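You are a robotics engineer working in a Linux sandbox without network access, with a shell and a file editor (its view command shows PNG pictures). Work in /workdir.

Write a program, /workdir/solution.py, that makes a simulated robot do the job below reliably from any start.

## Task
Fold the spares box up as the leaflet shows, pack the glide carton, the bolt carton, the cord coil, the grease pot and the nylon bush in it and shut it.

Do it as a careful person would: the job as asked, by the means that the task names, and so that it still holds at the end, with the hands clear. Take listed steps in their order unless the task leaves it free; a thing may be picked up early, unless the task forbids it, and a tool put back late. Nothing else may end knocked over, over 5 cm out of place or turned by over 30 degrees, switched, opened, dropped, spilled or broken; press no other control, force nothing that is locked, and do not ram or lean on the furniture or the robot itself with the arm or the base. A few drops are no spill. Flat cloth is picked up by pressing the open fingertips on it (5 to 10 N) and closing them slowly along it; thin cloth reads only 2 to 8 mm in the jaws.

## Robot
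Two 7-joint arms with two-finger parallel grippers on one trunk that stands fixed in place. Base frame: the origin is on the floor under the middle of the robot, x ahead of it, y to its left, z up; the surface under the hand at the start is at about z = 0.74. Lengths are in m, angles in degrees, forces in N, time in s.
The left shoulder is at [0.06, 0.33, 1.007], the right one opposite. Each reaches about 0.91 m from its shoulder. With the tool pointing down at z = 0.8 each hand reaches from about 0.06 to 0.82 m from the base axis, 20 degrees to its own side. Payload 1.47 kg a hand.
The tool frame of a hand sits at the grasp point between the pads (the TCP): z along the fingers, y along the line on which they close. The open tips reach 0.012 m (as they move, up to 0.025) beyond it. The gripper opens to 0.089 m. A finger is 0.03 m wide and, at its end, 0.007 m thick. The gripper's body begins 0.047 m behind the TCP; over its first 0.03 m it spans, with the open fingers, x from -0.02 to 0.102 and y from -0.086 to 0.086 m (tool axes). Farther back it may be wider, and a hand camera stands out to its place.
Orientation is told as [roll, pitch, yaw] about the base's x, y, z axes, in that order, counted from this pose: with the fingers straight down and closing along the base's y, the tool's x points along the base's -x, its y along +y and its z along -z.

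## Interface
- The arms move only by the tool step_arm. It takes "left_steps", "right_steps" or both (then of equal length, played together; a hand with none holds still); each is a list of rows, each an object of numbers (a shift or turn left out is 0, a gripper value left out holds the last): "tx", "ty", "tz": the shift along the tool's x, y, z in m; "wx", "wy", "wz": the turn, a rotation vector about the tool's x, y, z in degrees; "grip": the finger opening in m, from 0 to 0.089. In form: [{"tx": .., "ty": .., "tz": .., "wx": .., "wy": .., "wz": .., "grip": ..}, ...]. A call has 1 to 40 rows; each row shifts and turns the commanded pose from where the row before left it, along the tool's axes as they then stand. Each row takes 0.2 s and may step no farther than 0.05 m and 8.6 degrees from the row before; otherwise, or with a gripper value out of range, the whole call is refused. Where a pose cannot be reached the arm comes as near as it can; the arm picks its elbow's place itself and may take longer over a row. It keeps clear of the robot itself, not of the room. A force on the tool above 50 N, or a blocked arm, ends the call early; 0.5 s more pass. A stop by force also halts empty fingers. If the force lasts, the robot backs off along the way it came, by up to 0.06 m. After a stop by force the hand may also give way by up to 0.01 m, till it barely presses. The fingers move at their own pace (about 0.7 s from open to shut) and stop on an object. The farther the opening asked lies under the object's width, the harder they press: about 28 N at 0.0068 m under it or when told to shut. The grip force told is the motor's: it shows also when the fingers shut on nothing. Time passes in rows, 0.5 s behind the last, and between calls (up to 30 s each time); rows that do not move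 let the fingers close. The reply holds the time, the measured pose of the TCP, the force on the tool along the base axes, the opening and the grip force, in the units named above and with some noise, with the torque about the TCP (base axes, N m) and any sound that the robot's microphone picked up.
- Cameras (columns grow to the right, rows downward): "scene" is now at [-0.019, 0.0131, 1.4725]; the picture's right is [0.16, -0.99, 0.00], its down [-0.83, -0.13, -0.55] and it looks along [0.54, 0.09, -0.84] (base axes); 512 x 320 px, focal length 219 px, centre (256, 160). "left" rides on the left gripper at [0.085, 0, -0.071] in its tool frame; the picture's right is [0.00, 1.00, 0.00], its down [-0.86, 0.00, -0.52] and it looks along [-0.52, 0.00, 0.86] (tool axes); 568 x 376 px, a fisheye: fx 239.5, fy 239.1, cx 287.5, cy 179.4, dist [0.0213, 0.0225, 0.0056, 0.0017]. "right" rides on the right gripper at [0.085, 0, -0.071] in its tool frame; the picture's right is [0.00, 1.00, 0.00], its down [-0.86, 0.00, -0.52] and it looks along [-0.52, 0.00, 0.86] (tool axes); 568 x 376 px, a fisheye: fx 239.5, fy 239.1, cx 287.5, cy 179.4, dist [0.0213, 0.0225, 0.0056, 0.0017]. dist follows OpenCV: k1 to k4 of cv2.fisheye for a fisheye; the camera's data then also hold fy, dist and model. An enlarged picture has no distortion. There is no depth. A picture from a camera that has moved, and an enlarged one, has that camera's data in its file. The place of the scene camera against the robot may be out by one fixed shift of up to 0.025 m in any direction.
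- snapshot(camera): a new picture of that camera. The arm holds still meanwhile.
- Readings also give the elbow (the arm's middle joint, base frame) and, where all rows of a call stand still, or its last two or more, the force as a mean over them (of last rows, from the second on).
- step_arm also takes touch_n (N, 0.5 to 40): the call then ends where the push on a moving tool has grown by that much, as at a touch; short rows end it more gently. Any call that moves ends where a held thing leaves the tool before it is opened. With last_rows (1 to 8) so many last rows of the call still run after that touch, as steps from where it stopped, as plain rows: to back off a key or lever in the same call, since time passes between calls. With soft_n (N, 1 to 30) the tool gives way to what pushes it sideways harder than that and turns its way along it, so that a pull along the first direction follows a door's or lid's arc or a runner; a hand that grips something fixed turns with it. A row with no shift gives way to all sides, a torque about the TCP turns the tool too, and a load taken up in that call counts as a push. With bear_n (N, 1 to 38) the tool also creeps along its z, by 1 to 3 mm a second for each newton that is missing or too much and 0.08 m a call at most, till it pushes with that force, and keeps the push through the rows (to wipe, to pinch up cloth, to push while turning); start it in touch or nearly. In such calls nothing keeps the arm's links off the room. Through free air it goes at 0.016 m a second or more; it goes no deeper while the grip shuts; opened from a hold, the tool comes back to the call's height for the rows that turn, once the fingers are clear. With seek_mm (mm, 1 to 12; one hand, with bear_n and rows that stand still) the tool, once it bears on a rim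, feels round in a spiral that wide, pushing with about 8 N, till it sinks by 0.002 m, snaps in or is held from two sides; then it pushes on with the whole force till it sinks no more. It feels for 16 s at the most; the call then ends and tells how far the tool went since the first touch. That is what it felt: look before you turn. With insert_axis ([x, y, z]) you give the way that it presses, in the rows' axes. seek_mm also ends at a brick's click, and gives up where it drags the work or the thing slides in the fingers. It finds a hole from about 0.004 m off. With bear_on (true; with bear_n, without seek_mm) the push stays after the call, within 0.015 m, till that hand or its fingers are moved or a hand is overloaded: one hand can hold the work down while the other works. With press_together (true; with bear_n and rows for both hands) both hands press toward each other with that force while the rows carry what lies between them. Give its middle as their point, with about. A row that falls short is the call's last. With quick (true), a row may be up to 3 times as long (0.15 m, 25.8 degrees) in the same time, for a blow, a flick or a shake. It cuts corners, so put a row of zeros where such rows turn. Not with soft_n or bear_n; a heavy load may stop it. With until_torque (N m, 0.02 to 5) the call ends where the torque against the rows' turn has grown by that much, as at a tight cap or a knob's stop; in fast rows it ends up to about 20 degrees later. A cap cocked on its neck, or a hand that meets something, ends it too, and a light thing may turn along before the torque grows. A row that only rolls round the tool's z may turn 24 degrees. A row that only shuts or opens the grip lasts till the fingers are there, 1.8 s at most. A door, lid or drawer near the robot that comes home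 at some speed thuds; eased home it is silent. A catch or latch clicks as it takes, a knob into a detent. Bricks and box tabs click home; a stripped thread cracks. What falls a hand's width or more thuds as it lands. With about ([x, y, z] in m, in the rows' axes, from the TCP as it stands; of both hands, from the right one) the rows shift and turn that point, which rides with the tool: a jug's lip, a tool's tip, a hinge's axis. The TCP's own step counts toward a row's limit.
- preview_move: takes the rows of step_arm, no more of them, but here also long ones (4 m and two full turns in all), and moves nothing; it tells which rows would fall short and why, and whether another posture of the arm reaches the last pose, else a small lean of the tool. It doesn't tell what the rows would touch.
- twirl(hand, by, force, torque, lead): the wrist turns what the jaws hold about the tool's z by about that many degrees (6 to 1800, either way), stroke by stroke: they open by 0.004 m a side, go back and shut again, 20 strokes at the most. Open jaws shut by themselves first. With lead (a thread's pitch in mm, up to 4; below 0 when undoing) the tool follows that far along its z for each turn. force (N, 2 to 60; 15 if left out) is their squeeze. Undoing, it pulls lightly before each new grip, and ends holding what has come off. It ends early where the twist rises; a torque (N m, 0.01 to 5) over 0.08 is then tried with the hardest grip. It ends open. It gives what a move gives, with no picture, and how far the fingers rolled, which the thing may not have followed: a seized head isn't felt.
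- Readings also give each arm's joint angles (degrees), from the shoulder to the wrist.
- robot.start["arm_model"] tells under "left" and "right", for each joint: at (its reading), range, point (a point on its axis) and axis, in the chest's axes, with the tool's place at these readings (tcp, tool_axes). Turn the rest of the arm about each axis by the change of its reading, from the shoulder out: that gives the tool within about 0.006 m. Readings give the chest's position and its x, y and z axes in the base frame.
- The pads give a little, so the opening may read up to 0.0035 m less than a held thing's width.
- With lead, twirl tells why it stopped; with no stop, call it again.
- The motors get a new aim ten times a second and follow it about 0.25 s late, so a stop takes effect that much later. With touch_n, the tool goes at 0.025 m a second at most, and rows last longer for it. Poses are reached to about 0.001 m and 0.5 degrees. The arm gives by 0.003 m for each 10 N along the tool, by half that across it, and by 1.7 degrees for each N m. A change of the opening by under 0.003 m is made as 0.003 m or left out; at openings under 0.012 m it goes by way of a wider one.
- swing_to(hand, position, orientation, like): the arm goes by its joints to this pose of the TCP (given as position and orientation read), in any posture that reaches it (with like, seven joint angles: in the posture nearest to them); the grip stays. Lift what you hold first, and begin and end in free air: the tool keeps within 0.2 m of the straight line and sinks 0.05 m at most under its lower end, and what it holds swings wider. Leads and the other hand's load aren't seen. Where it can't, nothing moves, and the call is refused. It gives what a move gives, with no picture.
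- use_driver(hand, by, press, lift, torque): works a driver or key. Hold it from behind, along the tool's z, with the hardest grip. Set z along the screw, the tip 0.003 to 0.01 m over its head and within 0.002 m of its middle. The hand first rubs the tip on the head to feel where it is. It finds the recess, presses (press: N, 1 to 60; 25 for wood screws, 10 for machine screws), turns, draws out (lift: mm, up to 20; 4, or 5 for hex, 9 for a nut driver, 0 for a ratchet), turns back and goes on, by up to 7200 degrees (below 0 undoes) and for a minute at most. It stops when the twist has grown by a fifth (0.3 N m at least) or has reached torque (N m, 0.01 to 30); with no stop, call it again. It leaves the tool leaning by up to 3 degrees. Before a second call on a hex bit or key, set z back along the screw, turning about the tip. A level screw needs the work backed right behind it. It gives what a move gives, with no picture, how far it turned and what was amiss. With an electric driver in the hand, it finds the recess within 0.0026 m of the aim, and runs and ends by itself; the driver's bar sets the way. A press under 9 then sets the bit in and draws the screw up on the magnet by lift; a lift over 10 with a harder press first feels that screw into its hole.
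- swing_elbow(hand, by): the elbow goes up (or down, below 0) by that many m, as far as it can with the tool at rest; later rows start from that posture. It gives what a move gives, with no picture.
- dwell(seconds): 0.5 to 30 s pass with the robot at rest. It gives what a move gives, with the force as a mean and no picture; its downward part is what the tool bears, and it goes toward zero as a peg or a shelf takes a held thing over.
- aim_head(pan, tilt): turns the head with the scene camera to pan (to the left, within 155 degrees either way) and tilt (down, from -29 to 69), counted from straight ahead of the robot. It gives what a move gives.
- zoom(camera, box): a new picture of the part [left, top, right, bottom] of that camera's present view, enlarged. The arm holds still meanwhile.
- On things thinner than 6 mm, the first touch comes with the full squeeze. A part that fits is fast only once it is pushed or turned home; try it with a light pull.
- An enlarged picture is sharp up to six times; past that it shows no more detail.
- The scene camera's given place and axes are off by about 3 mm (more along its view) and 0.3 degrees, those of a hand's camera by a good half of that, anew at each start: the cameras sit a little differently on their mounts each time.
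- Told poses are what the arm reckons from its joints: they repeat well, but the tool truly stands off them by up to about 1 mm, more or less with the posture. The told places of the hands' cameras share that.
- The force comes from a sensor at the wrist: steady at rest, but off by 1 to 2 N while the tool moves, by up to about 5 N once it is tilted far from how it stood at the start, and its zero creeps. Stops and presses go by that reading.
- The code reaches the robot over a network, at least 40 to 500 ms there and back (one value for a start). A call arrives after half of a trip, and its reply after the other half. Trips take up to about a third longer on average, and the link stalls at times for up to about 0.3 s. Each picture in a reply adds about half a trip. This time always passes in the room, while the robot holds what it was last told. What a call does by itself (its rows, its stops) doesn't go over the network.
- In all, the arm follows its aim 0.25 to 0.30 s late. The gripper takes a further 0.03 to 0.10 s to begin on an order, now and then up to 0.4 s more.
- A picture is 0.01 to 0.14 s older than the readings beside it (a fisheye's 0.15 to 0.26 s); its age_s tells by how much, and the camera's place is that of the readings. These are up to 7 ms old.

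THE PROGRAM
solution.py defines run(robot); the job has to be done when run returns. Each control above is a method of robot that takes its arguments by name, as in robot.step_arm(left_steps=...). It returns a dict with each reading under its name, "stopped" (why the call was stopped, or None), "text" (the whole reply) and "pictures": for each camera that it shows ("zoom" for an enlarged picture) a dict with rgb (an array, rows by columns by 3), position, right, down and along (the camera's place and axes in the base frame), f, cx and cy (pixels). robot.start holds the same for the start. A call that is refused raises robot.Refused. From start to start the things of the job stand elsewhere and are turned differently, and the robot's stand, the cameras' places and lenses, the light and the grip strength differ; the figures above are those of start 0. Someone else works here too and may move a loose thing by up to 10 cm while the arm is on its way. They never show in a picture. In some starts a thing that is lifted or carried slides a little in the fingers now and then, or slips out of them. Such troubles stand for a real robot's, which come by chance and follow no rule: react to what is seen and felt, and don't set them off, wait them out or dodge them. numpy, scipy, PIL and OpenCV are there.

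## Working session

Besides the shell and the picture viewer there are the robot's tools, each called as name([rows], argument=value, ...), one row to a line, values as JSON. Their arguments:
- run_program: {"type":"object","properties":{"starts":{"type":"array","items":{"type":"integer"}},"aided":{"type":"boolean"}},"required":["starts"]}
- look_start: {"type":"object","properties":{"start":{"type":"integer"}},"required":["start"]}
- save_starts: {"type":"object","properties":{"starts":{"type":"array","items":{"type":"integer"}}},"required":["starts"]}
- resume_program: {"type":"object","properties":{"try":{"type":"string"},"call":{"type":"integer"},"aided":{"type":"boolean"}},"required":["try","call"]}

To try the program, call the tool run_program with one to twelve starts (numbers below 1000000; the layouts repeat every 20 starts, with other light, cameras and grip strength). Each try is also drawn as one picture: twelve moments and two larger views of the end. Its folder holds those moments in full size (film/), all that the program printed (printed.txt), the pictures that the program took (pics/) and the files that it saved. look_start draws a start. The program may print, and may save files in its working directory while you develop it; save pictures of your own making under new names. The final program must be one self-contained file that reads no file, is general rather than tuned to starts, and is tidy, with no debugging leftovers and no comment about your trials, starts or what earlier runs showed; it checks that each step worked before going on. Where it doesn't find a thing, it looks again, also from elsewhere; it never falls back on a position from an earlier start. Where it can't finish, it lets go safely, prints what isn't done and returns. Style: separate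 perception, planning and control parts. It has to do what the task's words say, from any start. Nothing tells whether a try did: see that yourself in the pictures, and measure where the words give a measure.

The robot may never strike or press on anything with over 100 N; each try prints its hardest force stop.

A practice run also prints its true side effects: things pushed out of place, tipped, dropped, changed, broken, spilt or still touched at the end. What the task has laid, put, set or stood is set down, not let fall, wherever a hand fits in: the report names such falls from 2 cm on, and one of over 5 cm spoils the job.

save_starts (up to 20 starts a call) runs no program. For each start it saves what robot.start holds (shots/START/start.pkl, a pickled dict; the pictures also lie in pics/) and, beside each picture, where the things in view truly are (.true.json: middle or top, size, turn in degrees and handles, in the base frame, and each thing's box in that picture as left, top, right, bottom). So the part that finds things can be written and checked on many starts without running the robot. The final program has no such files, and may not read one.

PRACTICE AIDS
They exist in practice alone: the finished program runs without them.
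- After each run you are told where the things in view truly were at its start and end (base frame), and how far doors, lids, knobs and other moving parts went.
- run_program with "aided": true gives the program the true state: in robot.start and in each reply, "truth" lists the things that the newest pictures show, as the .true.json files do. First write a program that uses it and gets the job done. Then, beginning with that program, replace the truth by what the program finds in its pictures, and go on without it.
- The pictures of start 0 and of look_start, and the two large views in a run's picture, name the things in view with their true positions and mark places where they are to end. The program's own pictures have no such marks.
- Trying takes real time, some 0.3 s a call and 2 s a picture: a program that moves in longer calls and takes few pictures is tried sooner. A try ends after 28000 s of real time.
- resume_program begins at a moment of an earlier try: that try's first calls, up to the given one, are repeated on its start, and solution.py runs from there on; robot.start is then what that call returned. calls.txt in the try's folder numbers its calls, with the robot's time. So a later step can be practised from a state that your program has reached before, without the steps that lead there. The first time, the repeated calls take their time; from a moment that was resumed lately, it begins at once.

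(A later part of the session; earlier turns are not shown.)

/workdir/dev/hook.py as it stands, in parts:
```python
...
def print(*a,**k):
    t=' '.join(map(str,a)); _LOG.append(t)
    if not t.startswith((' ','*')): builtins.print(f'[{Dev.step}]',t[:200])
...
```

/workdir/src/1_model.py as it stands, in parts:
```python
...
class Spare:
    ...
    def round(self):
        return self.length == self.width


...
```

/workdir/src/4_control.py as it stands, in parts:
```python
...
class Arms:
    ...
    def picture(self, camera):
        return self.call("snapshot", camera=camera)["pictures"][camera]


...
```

run_program(starts=[18,4,7,9,12,0], aided=true)

```text
start 18: the program ran to its end; ended at 579 s after 196 calls; force stops 0; side effects: none; picture: runs/044_start18/film.png
truly, at the start (base frame, m): spares box middle [0.559, 0.185, 0.741], turned -64.0 degrees; glide carton middle [0.474, -0.049, 0.759], turned -82.0 degrees; spares box inside top [0.56, 0.185, 0.743], turned -64.0 degrees; bolt carton middle [0.486, -0.141, 0.759], turned -82.0 degrees; cord coil middle [0.564, -0.082, 0.758], turned -82.0 degrees; grease pot middle [0.389, -0.06, 0.759], turned -82.0 degrees; nylon bush middle [0.401, -0.149, 0.759], turned -82.0 degrees; spares box left front ear middle [0.42, 0.239, 0.741], turned to -0.0 degrees (shut 90.0, open 0.0); spares box wall top middle [0.446, 0.129, 0.741], turned to -0.0 degrees (shut 90.0, open 0.0); spares box front wall middle [0.471, 0.141, 0.741], turned to -0.0 degrees (shut 90.0, open 0.0); spares box inner wall middle [0.422, 0.117, 0.741], turned to 0.0 degrees (shut 90.0, open 0.0); spares box left side middle [0.51, 0.284, 0.741], turned to 0.0 degrees (shut 90.0, open 0.0); spares box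 right front ear middle [0.518, 0.041, 0.741], turned to -0.0 degrees (shut 90.0, open 0.0); spares board middle [0.48, -0.094, 0.744], turned -82.0 degrees; spares box right side middle [0.608, 0.085, 0.741], turned to 0.0 degrees (shut 90.0, open 0.0); spares box left back ear middle [0.597, 0.327, 0.741], turned to 0.0 degrees (shut 90.0, open 0.0)
truly, at the end (base frame, m): spares box middle [0.437, 0.185, 0.787], turned -90.0 degrees; glide carton middle [0.474, -0.049, 0.759], turned -82.0 degrees; spares box inside top [0.439, 0.185, 0.787], turned -90.0 degrees; bolt carton middle [0.486, -0.141, 0.759], turned -82.0 degrees; cord coil middle [0.564, -0.082, 0.758], turned -82.0 degrees; grease pot middle [0.389, -0.06, 0.759], turned -82.0 degrees; nylon bush middle [0.401, -0.149, 0.759], turned -82.0 degrees; spares box wall top middle [0.411, 0.185, 0.869], turned to 89.5 degrees (shut 90.0, open 0.0); spares box inner wall middle [0.399, 0.185, 0.848], turned to 89.6 degrees (shut 90.0, open 0.0); spares box front wall middle [0.394, 0.185, 0.852], turned to 89.4 degrees (shut 90.0, open 0.0); spares box right side middle [0.451, 0.099, 0.806], turned to 91.4 degrees (shut 90.0, open 0.0); spares board middle [0.48, -0.094, 0.744], turned -82.0 degrees; spares box left side middle [0.453, 0.272, 0.806], turned to 89.2 degrees (shut 90.0, open 0.0); spares box left back ear middle [0.506, 0.244, 0.765], turned to 96.5 degrees (shut 90.0, open 0.0); spares box right back ear middle [0.505, 0.125, 0.763], turned to 94.2 degrees (shut 90.0, open 0.0); spares box lid middle [0.612, 0.183, 0.742], turned to -0.2 degrees (shut 90.0, open 0.0)
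truly, parts that move: spares box left front ear turns from 90 (shut) to 0 (open) degrees: -0 at the start, -0 to 160.1 on the way, 89.6 at the end; spares box wall top turns from 90 (shut) to 0 (open) degrees: -0 at the start, -0 to 97 on the way, 89.5 at the end; spares box front wall turns from 90 (shut) to 0 (open) degrees: -0 at the start, -0.1 to 90.9 on the way, 89.4 at the end; spares box inner wall turns from 90 (shut) to 0 (open) degrees: 0 at the start, 0 to 108.3 on the way, 89.6 at the end; spares box left side turns from 90 (shut) to 0 (open) degrees: 0 at the start, 0 to 130.7 on the way, 89.2 at the end; spares box right front ear turns from 90 (shut) to 0 (open) degrees: -0 at the start, -0 to 161.2 on the way, 89.6 at the end; spares box right side turns from 90 (shut) to 0 (open) degrees: 0 at the start, 0 to 131.9 on the way, 91.4 at the end; spares box left back ear turns from 90 (shut) to 0 (open) degrees: 0 at the start, 0 to 164.7 on the way, 96.5 at the end
[lay the lid on the table] robot time 578.3 calls 196 pics 20 real 873

start 4: the program ran to its end; ended at 513 s after 195 calls; force stops 0; side effects: none; picture: runs/044_start4/film.png
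truly, at the start (base frame, m): spares box middle [0.482, 0.2, 0.741], turned -108.0 degrees; glide carton middle [0.485, -0.057, 0.759], turned -86.0 degrees; spares box inside top [0.483, 0.199, 0.743], turned -108.0 degrees; bolt carton middle [0.492, -0.15, 0.759], turned -86.0 degrees; cord coil middle [0.573, -0.096, 0.758], turned -86.0 degrees; grease pot middle [0.401, -0.063, 0.759], turned -86.0 degrees; nylon bush middle [0.407, -0.153, 0.759], turned -86.0 degrees; spares board middle [0.489, -0.102, 0.744], turned -86.0 degrees; spares box front wall middle [0.388, 0.23, 0.741], turned to -0.0 degrees (shut 90.0, open 0.0); spares box wall top middle [0.362, 0.238, 0.741], turned to -0.0 degrees (shut 90.0, open 0.0); spares box right side middle [0.448, 0.095, 0.741], turned to 0.0 degrees (shut 90.0, open 0.0); spares box right front ear middle [0.353, 0.125, 0.741], turned to -0.0 degrees (shut 90.0, open 0.0); spares box inner wall middle [0.336, 0.246, 0.741], turned to 0.0 degrees (shut 90.0, open 0.0); spares box back wall middle [0.575, 0.17, 0.741], turned to -0.0 degrees (shut 90.0, open 0.0); spares box left side middle [0.515, 0.305, 0.741], turned to 0.0 degrees (shut 90.0, open 0.0); spares box left front ear middle [0.42, 0.336, 0.741], turned to -0.0 degrees (shut 90.0, open 0.0)
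truly, at the end (base frame, m): spares box middle [0.436, 0.186, 0.787], turned -90.0 degrees; glide carton middle [0.485, -0.057, 0.759], turned -86.0 degrees; spares box inside top [0.438, 0.186, 0.787], turned -90.0 degrees; bolt carton middle [0.492, -0.15, 0.759], turned -86.0 degrees; cord coil middle [0.573, -0.096, 0.758], turned -86.0 degrees; grease pot middle [0.401, -0.063, 0.759], turned -86.0 degrees; nylon bush middle [0.407, -0.153, 0.759], turned -86.0 degrees; spares box wall top middle [0.409, 0.186, 0.869], turned to 89.4 degrees (shut 90.0, open 0.0); spares box inner wall middle [0.398, 0.186, 0.848], turned to 89.8 degrees (shut 90.0, open 0.0); spares box front wall middle [0.392, 0.186, 0.852], turned to 89.4 degrees (shut 90.0, open 0.0); spares box right side middle [0.451, 0.101, 0.806], turned to 91.6 degrees (shut 90.0, open 0.0); spares board middle [0.489, -0.102, 0.744], turned -86.0 degrees; spares box left side middle [0.45, 0.273, 0.806], turned to 89.2 degrees (shut 90.0, open 0.0); spares box left back ear middle [0.505, 0.246, 0.764], turned to 93.5 degrees (shut 90.0, open 0.0); spares box right back ear middle [0.504, 0.128, 0.764], turned to 96.4 degrees (shut 90.0, open 0.0); spares box lid middle [0.611, 0.187, 0.742], turned to -0.2 degrees (shut 90.0, open 0.0)
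truly, parts that move: spares box front wall turns from 90 (shut) to 0 (open) degrees: -0 at the start, -0.1 to 90.7 on the way, 89.4 at the end; spares box wall top turns from 90 (shut) to 0 (open) degrees: -0 at the start, -0 to 96.4 on the way, 89.4 at the end; spares box right side turns from 90 (shut) to 0 (open) degrees: 0 at the start, 0 to 131.6 on the way, 91.6 at the end; spares box right front ear turns from 90 (shut) to 0 (open) degrees: -0 at the start, -0 to 157.8 on the way, 89.6 at the end; spares box inner wall turns from 90 (shut) to 0 (open) degrees: 0 at the start, 0 to 109.4 on the way, 89.8 at the end; spares box back wall turns from 90 (shut) to 0 (open) degrees: -0 at the start, -1.1 to 90.7 on the way, 38.2 at the end; spares box left side turns from 90 (shut) to 0 (open) degrees: 0 at the start, 0 to 131.8 on the way, 89.2 at the end; spares box left front ear turns from 90 (shut) to 0 (open) degrees: -0 at the start, -0 to 160.5 on the way, 89.6 at the end
[lay the lid on the table] robot time 513.0 calls 195 pics 20 real 770

start 7: the program ran to its end; ended at 551 s after 194 calls; force stops 0; side effects: none; picture: runs/044_start7/film.png
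truly, at the start (base frame, m): spares box middle [0.565, 0.206, 0.741], turned -107.0 degrees; glide carton middle [0.462, -0.057, 0.759], turned -83.0 degrees; spares box inside top [0.567, 0.205, 0.743], turned -107.0 degrees; bolt carton middle [0.474, -0.149, 0.759], turned -83.0 degrees; cord coil middle [0.552, -0.091, 0.758], turned -83.0 degrees; grease pot middle [0.378, -0.068, 0.759], turned -83.0 degrees; nylon bush middle [0.389, -0.157, 0.759], turned -83.0 degrees; spares board middle [0.468, -0.102, 0.744], turned -83.0 degrees; spares box right front ear middle [0.437, 0.13, 0.741], turned to -0.0 degrees (shut 90.0, open 0.0); spares box inner wall middle [0.419, 0.251, 0.741], turned to 0.0 degrees (shut 90.0, open 0.0); spares box wall top middle [0.445, 0.243, 0.741], turned to -0.0 degrees (shut 90.0, open 0.0); spares box front wall middle [0.471, 0.235, 0.741], turned to -0.0 degrees (shut 90.0, open 0.0); spares box right side middle [0.532, 0.1, 0.741], turned to 0.0 degrees (shut 90.0, open 0.0); spares box left front ear middle [0.503, 0.341, 0.741], turned to -0.0 degrees (shut 90.0, open 0.0); spares box right back ear middle [0.625, 0.071, 0.741], turned to 0.0 degrees (shut 90.0, open 0.0); spares box left side middle [0.598, 0.311, 0.741], turned to 0.0 degrees (shut 90.0, open 0.0)
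truly, at the end (base frame, m): spares box middle [0.437, 0.182, 0.787], turned -91.0 degrees; glide carton middle [0.462, -0.057, 0.759], turned -83.0 degrees; spares box inside top [0.44, 0.182, 0.787], turned -91.0 degrees; bolt carton middle [0.474, -0.149, 0.759], turned -83.0 degrees; cord coil middle [0.552, -0.091, 0.758], turned -83.0 degrees; grease pot middle [0.378, -0.068, 0.759], turned -83.0 degrees; nylon bush middle [0.389, -0.157, 0.759], turned -83.0 degrees; spares box wall top middle [0.411, 0.182, 0.869], turned to 89.4 degrees (shut 90.0, open 0.0); spares box inner wall middle [0.4, 0.182, 0.848], turned to 89.8 degrees (shut 90.0, open 0.0); spares box front wall middle [0.394, 0.182, 0.852], turned to 89.4 degrees (shut 90.0, open 0.0); spares box right side middle [0.451, 0.096, 0.806], turned to 91.5 degrees (shut 90.0, open 0.0); spares board middle [0.468, -0.102, 0.744], turned -83.0 degrees; spares box left side middle [0.453, 0.269, 0.806], turned to 89.2 degrees (shut 90.0, open 0.0); spares box left back ear middle [0.508, 0.241, 0.764], turned to 93.5 degrees (shut 90.0, open 0.0); spares box right back ear middle [0.505, 0.122, 0.763], turned to 95.6 degrees (shut 90.0, open 0.0); spares box lid middle [0.613, 0.18, 0.742], turned to -0.2 degrees (shut 90.0, open 0.0)
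truly, parts that move: spares box right front ear turns from 90 (shut) to 0 (open) degrees: -0 at the start, -0 to 158.8 on the way, 89.6 at the end; spares box inner wall turns from 90 (shut) to 0 (open) degrees: 0 at the start, 0 to 107.8 on the way, 89.8 at the end; spares box wall top turns from 90 (shut) to 0 (open) degrees: -0 at the start, -0 to 97 on the way, 89.4 at the end; spares box front wall turns from 90 (shut) to 0 (open) degrees: -0 at the start, -0.2 to 90.7 on the way, 89.4 at the end; spares box right side turns from 90 (shut) to 0 (open) degrees: 0 at the start, 0 to 130.6 on the way, 91.5 at the end; spares box left front ear turns from 90 (shut) to 0 (open) degrees: -0 at the start, -0 to 159.3 on the way, 89.6 at the end; spares box right back ear turns from 90 (shut) to 0 (open) degrees: 0 at the start, 0 to 163.2 on the way, 95.6 at the end; spares box left side turns from 90 (shut) to 0 (open) degrees: 0 at the start, 0 to 131.6 on the way, 89.2 at the end
[lay the lid on the table] robot time 550.6 calls 194 pics 20 real 812

start 9: the program ran to its end; ended at 506 s after 188 calls; force stops 0; side effects: none; picture: runs/044_start9/film.png
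truly, at the start (base frame, m): spares box middle [0.469, 0.214, 0.741], turned -57.0 degrees; glide carton middle [0.481, -0.049, 0.759], turned -90.0 degrees; spares box inside top [0.471, 0.214, 0.743], turned -57.0 degrees; bolt carton middle [0.48, -0.142, 0.759], turned -90.0 degrees; cord coil middle [0.566, -0.095, 0.758], turned -90.0 degrees; grease pot middle [0.396, -0.048, 0.759], turned -90.0 degrees; nylon bush middle [0.395, -0.138, 0.759], turned -90.0 degrees; spares board middle [0.481, -0.094, 0.744], turned -90.0 degrees; spares box front wall middle [0.387, 0.16, 0.741], turned to -0.0 degrees (shut 90.0, open 0.0); spares box right front ear middle [0.446, 0.066, 0.741], turned to -0.0 degrees (shut 90.0, open 0.0); spares box wall top middle [0.364, 0.145, 0.741], turned to -0.0 degrees (shut 90.0, open 0.0); spares box left side middle [0.409, 0.306, 0.741], turned to 0.0 degrees (shut 90.0, open 0.0); spares box left front ear middle [0.325, 0.252, 0.741], turned to -0.0 degrees (shut 90.0, open 0.0); spares box inner wall middle [0.341, 0.13, 0.741], turned to 0.0 degrees (shut 90.0, open 0.0); spares box right side middle [0.53, 0.121, 0.741], turned to 0.0 degrees (shut 90.0, open 0.0); spares box back wall middle [0.552, 0.267, 0.741], turned to -0.0 degrees (shut 90.0, open 0.0)
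truly, at the end (base frame, m): spares box middle [0.437, 0.186, 0.787], turned -90.0 degrees; glide carton middle [0.481, -0.049, 0.759], turned -90.0 degrees; spares box inside top [0.44, 0.186, 0.787], turned -90.0 degrees; bolt carton middle [0.48, -0.142, 0.759], turned -90.0 degrees; cord coil middle [0.566, -0.095, 0.758], turned -90.0 degrees; grease pot middle [0.396, -0.048, 0.759], turned -90.0 degrees; nylon bush middle [0.395, -0.138, 0.759], turned -90.0 degrees; spares box wall top middle [0.411, 0.186, 0.869], turned to 89.2 degrees (shut 90.0, open 0.0); spares box inner wall middle [0.399, 0.186, 0.848], turned to 90.0 degrees (shut 90.0, open 0.0); spares box front wall middle [0.394, 0.186, 0.852], turned to 89.4 degrees (shut 90.0, open 0.0); spares box right side middle [0.452, 0.1, 0.806], turned to 91.5 degrees (shut 90.0, open 0.0); spares board middle [0.481, -0.094, 0.744], turned -90.0 degrees; spares box left side middle [0.453, 0.272, 0.806], turned to 89.1 degrees (shut 90.0, open 0.0); spares box left back ear middle [0.506, 0.245, 0.764], turned to 95.2 degrees (shut 90.0, open 0.0); spares box right back ear middle [0.504, 0.126, 0.764], turned to 98.0 degrees (shut 90.0, open 0.0); spares box lid middle [0.613, 0.184, 0.742], turned to -0.2 degrees (shut 90.0, open 0.0)
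truly, parts that move: spares box front wall turns from 90 (shut) to 0 (open) degrees: -0 at the start, -0 to 90.9 on the way, 89.4 at the end; spares box right front ear turns from 90 (shut) to 0 (open) degrees: -0 at the start, -0 to 159.4 on the way, 89.6 at the end; spares box wall top turns from 90 (shut) to 0 (open) degrees: -0 at the start, -0 to 96.7 on the way, 89.2 at the end; spares box left side turns from 90 (shut) to 0 (open) degrees: 0 at the start, 0 to 130.8 on the way, 89.1 at the end; spares box left front ear turns from 90 (shut) to 0 (open) degrees: -0 at the start, -0 to 158.3 on the way, 89.6 at the end; spares box inner wall turns from 90 (shut) to 0 (open) degrees: 0 at the start, 0 to 108.3 on the way, 90 at the end; spares box right side turns from 90 (shut) to 0 (open) degrees: 0 at the start, 0 to 131.1 on the way, 91.5 at the end; spares box back wall turns from 90 (shut) to 0 (open) degrees: -0 at the start, -1 to 90.7 on the way, 38.2 at the end
[lay the lid on the table] robot time 505.7 calls 188 pics 20 real 799

start 12: the program ran to its end; ended at 545 s after 191 calls; force stops 0; side effects: none; picture: runs/044_start12/film.png
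truly, at the start (base frame, m): spares box middle [0.454, 0.195, 0.741], turned -91.0 degrees; glide carton middle [0.504, -0.051, 0.759], turned -92.0 degrees; spares box inside top [0.455, 0.195, 0.743], turned -91.0 degrees; bolt carton middle [0.501, -0.144, 0.759], turned -92.0 degrees; cord coil middle [0.588, -0.099, 0.758], turned -92.0 degrees; grease pot middle [0.419, -0.048, 0.759], turned -92.0 degrees; nylon bush middle [0.416, -0.138, 0.759], turned -92.0 degrees; spares board middle [0.503, -0.096, 0.744], turned -92.0 degrees; spares box front wall middle [0.355, 0.197, 0.741], turned to -0.0 degrees (shut 90.0, open 0.0); spares box wall top middle [0.328, 0.197, 0.741], turned to -0.0 degrees (shut 90.0, open 0.0); spares box right side middle [0.452, 0.085, 0.741], turned to 0.0 degrees (shut 90.0, open 0.0); spares box left side middle [0.455, 0.306, 0.741], turned to 0.0 degrees (shut 90.0, open 0.0); spares box inner wall middle [0.301, 0.197, 0.741], turned to -0.0 degrees (shut 90.0, open 0.0); spares box right front ear middle [0.352, 0.086, 0.741], turned to -0.0 degrees (shut 90.0, open 0.0); spares box back wall middle [0.552, 0.194, 0.741], turned to -0.0 degrees (shut 90.0, open 0.0); spares box left front ear middle [0.355, 0.307, 0.741], turned to -0.0 degrees (shut 90.0, open 0.0)
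truly, at the end (base frame, m): spares box middle [0.438, 0.184, 0.787], turned -91.0 degrees; glide carton middle [0.504, -0.051, 0.759], turned -92.0 degrees; spares box inside top [0.441, 0.184, 0.787], turned -91.0 degrees; bolt carton middle [0.501, -0.144, 0.759], turned -92.0 degrees; cord coil middle [0.588, -0.099, 0.758], turned -92.0 degrees; grease pot middle [0.419, -0.048, 0.759], turned -92.0 degrees; nylon bush middle [0.416, -0.138, 0.759], turned -92.0 degrees; spares box wall top middle [0.412, 0.185, 0.869], turned to 89.4 degrees (shut 90.0, open 0.0); spares box inner wall middle [0.4, 0.185, 0.848], turned to 89.7 degrees (shut 90.0, open 0.0); spares box front wall middle [0.395, 0.185, 0.852], turned to 89.4 degrees (shut 90.0, open 0.0); spares box right side middle [0.452, 0.098, 0.806], turned to 91.4 degrees (shut 90.0, open 0.0); spares box left side middle [0.455, 0.271, 0.806], turned to 89.2 degrees (shut 90.0, open 0.0); spares board middle [0.503, -0.096, 0.744], turned -92.0 degrees; spares box left back ear middle [0.508, 0.243, 0.765], turned to 96.3 degrees (shut 90.0, open 0.0); spares box right back ear middle [0.505, 0.124, 0.764], turned to 96.8 degrees (shut 90.0, open 0.0); spares box lid middle [0.614, 0.181, 0.742], turned to -0.2 degrees (shut 90.0, open 0.0)
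truly, parts that move: spares box front wall turns from 90 (shut) to 0 (open) degrees: -0 at the start, -0.1 to 90.8 on the way, 89.4 at the end; spares box wall top turns from 90 (shut) to 0 (open) degrees: -0 at the start, -0 to 96.4 on the way, 89.4 at the end; spares box right side turns from 90 (shut) to 0 (open) degrees: 0 at the start, 0 to 129.4 on the way, 91.4 at the end; spares box left side turns from 90 (shut) to 0 (open) degrees: 0 at the start, 0 to 130.7 on the way, 89.2 at the end; spares box inner wall turns from 90 (shut) to 0 (open) degrees: -0 at the start, -0 to 108.6 on the way, 89.7 at the end; spares box right front ear turns from 90 (shut) to 0 (open) degrees: -0 at the start, -0 to 158.6 on the way, 89.6 at the end; spares box back wall turns from 90 (shut) to 0 (open) degrees: -0 at the start, -1.1 to 90.8 on the way, 38.3 at the end; spares box left front ear turns from 90 (shut) to 0 (open) degrees: -0 at the start, -0 to 163.2 on the way, 89.6 at the end
[lay the lid on the table] robot time 544.8 calls 191 pics 20 real 829

start 0: the program ran to its end; ended at 376 s after 143 calls; force stops 0; side effects: none; picture: runs/044_start0/film.png
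truly, at the start (base frame, m): spares box middle [0.467, 0.153, 0.741], turned -64.0 degrees; glide carton middle [0.457, -0.06, 0.759], turned -84.0 degrees; spares box inside top [0.468, 0.154, 0.743], turned -64.0 degrees; bolt carton middle [0.467, -0.152, 0.759], turned -84.0 degrees; cord coil middle [0.546, -0.096, 0.758], turned -84.0 degrees; grease pot middle [0.373, -0.069, 0.759], turned -84.0 degrees; nylon bush middle [0.382, -0.158, 0.759], turned -84.0 degrees; spares box left side middle [0.417, 0.253, 0.741], turned to 0.0 degrees (shut 90.0, open 0.0); spares box back wall middle [0.555, 0.197, 0.741], turned to -0.0 degrees (shut 90.0, open 0.0); spares box left back ear middle [0.505, 0.296, 0.741], turned to 0.0 degrees (shut 90.0, open 0.0); spares box front wall middle [0.379, 0.11, 0.741], turned to -0.0 degrees (shut 90.0, open 0.0); spares box left front ear middle [0.328, 0.208, 0.741], turned to -0.0 degrees (shut 90.0, open 0.0); spares box right side middle [0.516, 0.054, 0.741], turned to 0.0 degrees (shut 90.0, open 0.0); spares box wall top middle [0.354, 0.097, 0.741], turned to -0.0 degrees (shut 90.0, open 0.0); spares box right back ear middle [0.603, 0.098, 0.741], turned to 0.0 degrees (shut 90.0, open 0.0); spares box inner wall middle [0.33, 0.086, 0.741], turned to -0.0 degrees (shut 90.0, open 0.0)
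truly, at the end (base frame, m): spares box middle [0.457, 0.189, 0.742], turned -88.0 degrees; glide carton middle [0.457, -0.06, 0.759], turned -84.0 degrees; spares box inside top [0.458, 0.189, 0.743], turned -88.0 degrees; bolt carton middle [0.467, -0.152, 0.759], turned -84.0 degrees; cord coil middle [0.546, -0.096, 0.758], turned -84.0 degrees; grease pot middle [0.373, -0.069, 0.759], turned -84.0 degrees; nylon bush middle [0.382, -0.158, 0.759], turned -84.0 degrees; spares board middle [0.462, -0.105, 0.744], turned -84.0 degrees; spares box right side middle [0.46, 0.098, 0.765], turned to 78.4 degrees (shut 90.0, open 0.0); spares box left side middle [0.453, 0.281, 0.765], turned to 78.1 degrees (shut 90.0, open 0.0); spares box left back ear middle [0.55, 0.285, 0.765], turned to 0.0 degrees (shut 90.0, open 0.0); spares box right back ear middle [0.558, 0.104, 0.765], turned to 3.9 degrees (shut 90.0, open 0.0); spares box left front ear middle [0.353, 0.276, 0.765], turned to 0.0 degrees (shut 90.0, open 0.0); spares box right front ear middle [0.389, 0.124, 0.771], turned to 91.1 degrees (shut 90.0, open 0.0); yellow duster middle [0.628, 0.628, 0.765], its own corners [[0.733, 0.667, 0.745], [0.681, 0.583, 0.769], [0.573, 0.566, 0.779], [0.573, 0.695, 0.801]], 21% lying open; spares box left lid wing middle [0.646, 0.298, 0.742], turned to 0.0 degrees (shut 90.0, open 0.0)
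truly, parts that move: spares box left side turns from 90 (shut) to 0 (open) degrees: 0 at the start, 0 to 132 on the way, 78.1 at the end; spares box back wall turns from 90 (shut) to 0 (open) degrees: -0 at the start, -0 to 0.1 on the way, -0 at the end; spares box left back ear turns from 90 (shut) to 0 (open) degrees: 0 at the start, 0 to 0.1 on the way, 0 at the end; spares box front wall turns from 90 (shut) to 0 (open) degrees: -0 at the start, -0 to -0 on the way, 0 at the end; spares box left front ear turns from 90 (shut) to 0 (open) degrees: -0 at the start, -0 to -0 on the way, 0 at the end; spares box right side turns from 90 (shut) to 0 (open) degrees: 0 at the start, 0 to 131.5 on the way, 78.4 at the end; spares box wall top turns from 90 (shut) to 0 (open) degrees: -0 at the start, -0 to -0 on the way, -0 at the end; spares box right back ear turns from 90 (shut) to 0 (open) degrees: 0 at the start, 0 to 15.5 on the way, 3.9 at the end
[fold in the right ears] Stopped: still not done after 3 tries.
[fold in the right ears] Not done: fold in the right ears; fold in the left ears; roll and lock the front wall; fold up the back wall; lay the lid on the table; fold the lid flap; fold the left lid wing; fold the right lid wi
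[fold in the right ears] robot time 375.8 calls 143 pics 16 real 577
```

```bash
cd /workdir; tail -14 runs/044_start4/log.txt | cut -c1-160; grep -vE '^    mv' runs/044_start4/log.txt | head -50 | cut -c1-140; echo; sed -n '/right ears/,$p' runs/044_start0/log.txt | head -64 | cut -c1-140
```

```text
  File "solution.py", line 1163, in g
    r=f(self,*a,**k); after(self,r,*a); return r
  File "solution.py", line 838, in survey
    self.adopt(self.eye.box(self.arms.picture("left"), self.box, loose))
               ~~~~~~~~~~~~^^^^^^^^^^^^^^^^^^^^^^^^^^^^^^^^^^^^^^^^^^^^
  File "solution.py", line 1158, in box
    def box(s,pic,guess,loose=()): return truth_box()
                                          ~~~~~~~~~^^
  File "solution.py", line 1131, in truth_box
    if len(L)<3: k=np.exp(1j*np.radians(b['yaw']+90)); a,w=np.array(L).T
                                                       ^^^
ValueError: not enough values to unpack (expected 2, got 0)

robot time 513.0 calls 195 pics 20 real 770
* find the blank
  [12 23s] (481.6,199.9,-17.7) 
* fold up the left side
  push True L[ -0.4 120.5   2.6] F[ 1.  -0.4  2.3] w40.5/0N
  push True L[ -0.1 112.4   2.5] F[ 1.3 11.3  0. ] w42.3/6N
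  [46 116s] (480.0,197.8,-17.5) LS78
* fold up the right side
  slid L[-0.5 85.6 22.9] F[0.2 0.1 0.1] w2.7/25N
  grip (24,) L[-0.5 85.6 22.5] F[ 0.1 -0.2  0.2] w24.0/0N
  [54 134s] (460.0,178.7,0.1) LS78
  push True R[   0.4 -120.9    2.8] F[0.6 0.8 1.5] w39.9/0N
  push True R[   0.4 -113.     2.3] F[ -2.6 -10.5   7. ] w42.0/6N
  [83 221s] (459.0,179.7,0.1) LS78 RS77
* fold in the right ears
  [108 287s] (459.0,179.7,0.1) LS78 RS79 RFE91 RBE97
* fold in the left ears
  [135 356s] (458.0,178.7,0.1) LS79 RS78 LFE93 RFE91 LBE94 RBE97
* roll and lock the front wall
  slid R[ 43.3 -86.8  14.8] F[-0.2 -0.4  0.3] w2.7/25N
   162 ['heard: click, click']
  push True L[-64.9  19.7  50.2] F[-8.9  4.1 25.6] w0.0/22N
  slid R[ 43.4 -85.7  15. ] F[-0.6 -1.9  5.1] w2.7/25N
  grip (24,) R[ 42.7 -85.9  13.4] F[-0.4 -0.1  0.3] w24.0/0N
  [172 444s] (420.0,186.2,0.0) LS89 RS90 LFE90 RFE90 LBE94 RBE97 FW89 WT89 IW90
* fold up the back wall
  grip (24,) R[ -0.7 -86.2  10.8] F[-0.1  0.1 -0.2] w24.0/0N
  [189 501s] (419.0,186.3,0.2) LS89 RS92 LFE90 RFE90 LBE94 RBE97 FW89 WT89 IW90 BW43
* lay the lid on the table
  if len(L)<3: k=np.exp(1j*np.radians(b['yaw']+90)); a,w=np.array(L).T
                                                       ^^^
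ValueError: not enough values to unpack (expected 2, got 0)

  Traceback (most recent call last):
  File "solution.py", line 1184, in run
    try: job.do()
         ~~~~~~^^
  File "solution.py", line 809, in do
    step(*arguments)
    ~~~~^^^^^^^^^^^^
  File "solution.py", line 1176, in g
    def g(*a): Dev.step=w; print('*',w); f(*a)
                                         ~^^^^
  File "solution.py", line 1029, in set_reared
    self.ensure(lambda: self.box.reared == reared, self.tip_over, None, ["back wall"])
    ~~~~~~~~~~~^^^^^^^^^^^^^^^^^^^^^^^^^^^^^^^^^^^^^^^^^^^^^^^^^^^^^^^^^^^^^^^^^^^^^^^
  File "solution.py", line 858, in ensure
    self.survey(loose)
    ~~~~~~~~~~~^^^^^^^
  File "solution.py", line 1163, in g
    r=f(self,*a,**k); after(self,r,*a); return r

* fold in the right ears
    mv 79 L[-0.  17.  90.2] F[0.  0.7 0.5] w0.0/22N
    mv 80 L[-0.  16.1 11.2] F[-0.2 -0.4 -0.2] w0.0/22N
    mv 82 L[ 0.1 16.2  3.7] F[-2.4  0.7  8. ] w0.0/23N
    mv 83 L[ 0.2 16.3  3.2] F[-5.5  1.4 16.5] w0.0/23N
    mv 84 L[ 0.2 16.3  3.2] F[-5.3  1.7 18.7] w0.0/22N
    mv 85 R[-117.3 -152.5  100.1] F[ 0.2  0.2 -0.2] w60.4/0N
    mv 87 R[-116.3 -153.1   99.5] F[0.3 0.4 0.1] w60.4/0N
    mv 88 R[-116.  -127.9   22.4] F[-0.7 -0.9 -0.5] w60.4/0N
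    mv 89 R[-69.8 -87.6  23.2] F[-1.2 -0.2  0.1] w60.4/0N
    mv 90 R[-54.4 -80.5  22.8] F[-0.2 -2.5 -0.5] w15.1/2N
    mv 92 R[-68.7 -70.1 101.8] F[-0.2 -0.5 -0.4] w38.1/0N
    mv 93 R[ 116.4 -152.9  100.5] F[-1.1  0.2 -0.5] w60.0/0N
    mv 94 R[ 117.8 -128.5   22.2] F[ 0.9 -1.4  0.4] w60.0/0N
    mv 95 R[ 121.1 -120.5   23.2] F[ 1.1 -1.3  0.7] w60.0/0N
    mv 96 R[ 114.  -117.5   18.6] F[ 0.9 -1.4 -0.1] w45.6/0N
    mv 98 R[ 110.4 -114.8   19.7] F[ 1.  -1.4  0. ] w37.6/0N
    mv 99 L[-2.4 16.5  7.5] F[0.1 0.1 0. ] w0.0/22N
    mv 100 R[ 111.5 -115.7   48.6] F[ 1.1 -0.8  0.2] w37.6/0N
    mv 101 R[  -0.8 -249.1  209.7] F[-0.5 -0.1 -0.3] w40.8/0N
    mv 102 L[ 60.8   9.4 250.1] F[ 0.3 -0.   0. ] w80.1/0N
  [103 290s] (457.6,187.5,1.9) LS78 RS78 RFE91 RBE4
    mv 104 L[-0.5 16.5 89.1] F[-0.2  0.  -0.1] w0.0/23N
    mv 105 L[ 0.1 15.3 11.5] F[ 0.1  0.2 -0.1] w0.0/23N
    mv 107 L[ 0.4 15.1  3.6] F[-2.7  0.7  8.3] w0.0/23N
    mv 108 L[ 0.6 15.1  3.3] F[-4.3  1.4 16. ] w0.0/23N
    mv 109 L[ 0.6 15.1  3.2] F[-5.1 -0.1 18.7] w0.0/23N
    mv 110 R[ 115.8 -152.4  100.5] F[-0.1  0.5  0.3] w59.7/0N
    mv 112 R[ 117.7 -153.6   99.6] F[ 1.1 -0.1 -0.1] w59.7/0N
    mv 113 R[ 114.6 -128.8   22.6] F[-0.3 -0.7 -0.3] w59.7/0N
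    mv 114 R[ 114.7 -128.8   22.6] F[-0.3 -0.5 -0.2] w59.7/0N
    mv 115 R[ 113.7 -128.5   19. ] F[-0.8 -0.3  0.1] w45.6/0N
    mv 117 R[ 110.3 -125.3   19.9] F[-0.3 -0.7 -0.1] w37.6/0N
    mv 118 L[-1.9 15.6  7.4] F[ 0.1 -0.1  0. ] w0.0/23N
    mv 119 R[ 111.7 -127.2   48.9] F[-0.4  0.1 -0.4] w37.6/0N
    mv 120 R[  -0.4 -249.3  208.8] F[-0.4  0.   0.2] w40.5/0N
    mv 121 L[ 61.4  10.2 250.1] F[ 0.1 -0.3 -0.1] w80.1/0N
  [122 330s] (457.2,188.7,2.4) LS78 RS78 RFE91 RBE4
    mv 123 L[-0.2 16.4 90.1] F[-0.3  0.1  0.2] w0.0/16N
    mv 124 L[-0.1 16.4 12.5] F[-0.  -0.1  0.2] w0.0/15N
    mv 126 L[ 0.2 16.1  3.6] F[-2.9  0.4  7.8] w0.0/15N
    mv 127 L[ 0.2 16.   3.2] F[-4.8  1.2 15.5] w0.0/15N
    mv 128 L[ 0.2 16.1  3.1] F[-5.3  0.  18.2] w0.0/16N
    mv 129 L[ 0.1 16.   3.1] F[-4.8  0.  19.8] w0.0/15N
    mv 130 R[ 116.2 -152.9  100.6] F[-0.1 -0.4  0.2] w59.7/0N
    mv 132 R[ 117.3 -153.4  100.3] F[ 0.   0.2 -0.2] w59.7/0N
    mv 133 R[ 114.8 -130.2   21.8] F[ 0.2 -0.7  0.4] w59.7/0N
    mv 134 R[ 114.8 -129.4   21.4] F[ 0.1 -0.5  0.6] w59.7/0N
    mv 135 R[ 112.6 -128.8   18.1] F[-0.1 -0.2  0.1] w45.6/0N
    mv 137 R[ 110.7 -126.8   19.2] F[ 0.1 -0.2 -0.2] w37.2/0N
    mv 138 L[-2.1 16.   6.1] F[ 0.4  0.2 -0.5] w0.0/15N
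    mv 139 R[ 111.3 -128.5   47.7] F[-0.7  0.1  0.5] w37.6/0N
    mv 140 R[   0.9 -250.2  209.6] F[ 0.6 -0.1 -0.8] w40.5/0N
    mv 141 L[ 59.5  10.5 249.9] F[-0.2  0.1 -0.4] w80.1/0N
  [142 372s] (456.8,189.5,2.5) LS78 RS78 RFE91 RBE4
Stopped: still not done after 3 tries.
Not done: fold in the right ears; fold in the left ears; roll and lock the front wall; fold up the back wall; lay the lid on the table; fold
    mv 143 L[  1.1 249.8 210.4] F[0.2 0.1 0.2] w39.9/0N
robot time 375.8 calls 143 pics 16 real 577
```

```bash
cd /workdir; python3 - <<'E'
import pickle,numpy as np
for s in (0,4,12):
    L=pickle.load(open(f'runs/044_start{s}/log.pkl','rb'))
    print(s)
    for e in L[3:]:
        r=e['read']; print(' ',e['call'],e['by'],e['camera'],'L',np.round(r['left_joint angles']).astype(int).tolist(),'R',np.round(r['right_joint angles']).astype(int).tolist(),len(e['truth']))
E
```

```text
0
  9 find_blank left L [18, -1, 1, 112, 0, 69, 136] R [136, -6, -101, 114, -7, 65, 38] 16
  12 survey left L [17, 0, 0, 110, 0, 70, 134] R [160, -35, -116, 88, -32, 77, 20] 16
  25 confirm left L [25, -16, -17, 152, 1, 40, 34] R [174, -64, -120, 95, -44, 45, 37] 16
  43 survey left L [19, 0, -2, 110, 0, 69, 134] R [157, -42, -108, 85, -41, 82, 24] 16
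  51 survey left L [16, 1, 0, 110, 0, 70, 107] R [131, -23, -89, 113, -24, 69, 51] 16
  61 confirm right L [21, 14, -10, 140, 51, 32, -32] R [168, -38, -116, 108, -37, 55, 67] 16
  78 survey left L [16, 1, 1, 110, 0, 70, 107] R [135, -42, -83, 112, -43, 79, 64] 16
  86 confirm right L [16, 13, -5, 140, 49, 31, -32] R [154, -39, -95, 126, -46, 60, 85] 16
  103 survey left L [11, 1, 6, 110, 0, 70, 108] R [146, -76, -68, 108, -69, 106, 79] 16
  111 confirm right L [12, 13, -2, 141, 50, 30, -32] R [172, -81, -86, 75, -82, 97, 66] 16
  122 survey left L [7, 0, 9, 110, 0, 70, 108] R [148, -76, -68, 106, -70, 106, 78] 16
  131 confirm right L [10, 12, 1, 142, 48, 29, -30] R [173, -78, -89, 74, -79, 95, 65] 16
  142 survey left L [4, -1, 12, 111, 0, 69, 108] R [146, -71, -71, 106, -66, 102, 75] 16
4
  9 find_blank left L [20, 1, -3, 110, 0, 70, 89] R [65, 2, -32, 114, 1, 64, 32] 16
  12 survey left L [20, 5, -4, 105, 0, 70, 88] R [68, -4, -27, 120, -2, 63, 59] 16
  25 confirm left L [8, 7, -9, 126, 9, 49, -24] R [57, 41, -7, 101, 39, 19, 35] 16
  46 survey left L [16, 5, 0, 105, 0, 70, 88] R [63, -3, -22, 119, -2, 64, 60] 16
  54 survey left L [15, 1, 2, 110, 0, 69, 107] R [58, 2, -25, 114, 0, 65, 33] 16
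  63 confirm right L [15, 14, -4, 140, 49, 31, -32] R [58, 21, -17, 109, 14, 48, 33] 16
  83 survey left L [11, 1, 7, 110, 0, 69, 108] R [55, 1, -22, 115, 0, 64, 33] 16
  92 confirm right L [12, 13, 0, 140, 48, 30, -31] R [62, 6, -11, 129, 1, 46, 51] 16
  108 survey left L [7, 0, 10, 110, 0, 69, 107] R [51, 1, -18, 115, 0, 64, 33] 16
  119 confirm left L [9, -30, -10, 163, -7, 46, 6] R [49, 38, 0, 104, 38, 24, 15] 16
  135 survey left L [20, 1, -3, 110, 0, 70, 107] R [47, 2, -14, 114, 0, 65, 33] 16
  142 confirm left L [13, -44, 23, 173, 15, 39, 111] R [48, 47, -10, 80, 9, 53, 37] 16
  172 survey left L [-57, -19, 67, 117, 19, 72, 93] R [49, -4, -13, 120, -1, 64, 37] 16
  177 confirm right L [-56, 47, 51, 98, 2, 57, 76] R [50, 32, 0, 107, 0, 41, -130] 16
  189 survey left L [-64, -27, 70, 116, 26, 75, 87] R [46, -4, -9, 120, -1, 64, 37] 16
  191 confirm left L [-97, -29, 106, 115, 33, 60, 84] R [46, -4, -9, 120, -1, 64, 37] 16
  195 survey left L [-103, -26, 105, 98, 26, 76, 87] R [46, -4, -9, 120, -1, 64, 37] 16
12
  9 find_blank left L [13, -4, 4, 115, 1, 69, 106] R [-40, 5, 75, 114, -5, 65, 37] 16
  11 survey left L [13, -1, 3, 112, 0, 70, 105] R [-40, 5, 75, 114, -5, 65, 37] 16
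  24 confirm left L [10, -6, -11, 141, 7, 44, -7] R [10, 50, 43, 103, -36, 24, 68] 16
  43 survey left L [9, -1, 6, 112, 0, 69, 105] R [-36, 6, 74, 114, -7, 65, 41] 16
  50 survey left L [12, 1, 4, 110, 0, 69, 107] R [-36, 6, 74, 114, -7, 65, 41] 16
  60 confirm right L [13, 13, -2, 140, 48, 30, -31] R [-7, 33, 56, 108, -30, 52, 62] 16
  79 survey left L [9, 1, 8, 109, 0, 70, 107] R [-39, 4, 73, 114, -4, 64, 36] 16
  89 confirm right L [9, 13, 2, 140, 47, 30, -31] R [-15, 16, 68, 128, -20, 48, 66] 16
  105 survey left L [5, 1, 12, 110, 0, 70, 107] R [-27, 3, 61, 114, -3, 64, 35] 16
  117 confirm left L [8, -29, -9, 163, -7, 47, 5] R [10, 48, 40, 105, -28, 23, 61] 16
  133 survey left L [18, 0, -2, 110, 0, 69, 107] R [-27, 4, 61, 114, -4, 64, 35] 16
  140 confirm left L [12, -44, 25, 173, 16, 39, 110] R [14, 55, 41, 80, -38, 59, 62] 16
  168 survey left L [-98, 14, 121, 118, -13, 70, 118] R [-28, -9, 62, 120, 9, 65, 29] 16
  173 confirm right L [-158, -48, 129, 92, 68, 88, 40] R [1, 52, 59, 103, -53, 58, -97] 16
  185 survey left L [-103, 11, 124, 117, -10, 70, 115] R [-31, -11, 64, 121, 11, 65, 28] 16
  187 confirm left L [-109, -18, 123, 116, 19, 56, 92] R [-31, -11, 64, 121, 11, 65, 28] 16
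  191 survey left L [-115, -17, 123, 98, 15, 73, 94] R [-31, -11, 64, 121, 11, 65, 28] 16
```

```bash
cd /workdir
cat > dev/data.py <<'E'
import pickle,cv2,numpy as np,glob
def load(run):
    L=pickle.load(open(f'/workdir/runs/{run}/log.pkl','rb'))
    for e in L: e['pic']['rgb']=cv2.imdecode(e['pic']['rgb'],1)
    return L
def montage(ims,cols,path,scale=1.0):
    h=max(i.shape[0] for i in ims); w=max(i.shape[1] for i in ims); rows=-(-len(ims)//cols)
    M=np.zeros((rows*h,cols*w,3),np.uint8)
    for k,i in enumerate(ims): M[k//cols*h:k//cols*h+i.shape[0],k%cols*w:k%cols*w+i.shape[1]]=i
    if scale!=1: M=cv2.resize(M,None,fx=scale,fy=scale,interpolation=cv2.INTER_AREA)
    cv2.imwrite(path,M[...,::-1])
E
python3 - <<'E'
import sys; sys.path.insert(0,'dev')
from data import *
L=load('044_start4'); ims=[]
for k in (0,1,4,5,6,8,10,13,14,15,16,17):
    e=L[k]; im=e['pic']['rgb'].copy(); cv2.putText(im,f"{k} {e['by']} {e['step'][-14:]}",(100,20),0,0.6,(255,0,0),2); ims.append(im)
montage(ims,3,'/tmp/v.png')
E
```

```text
(no output)
```

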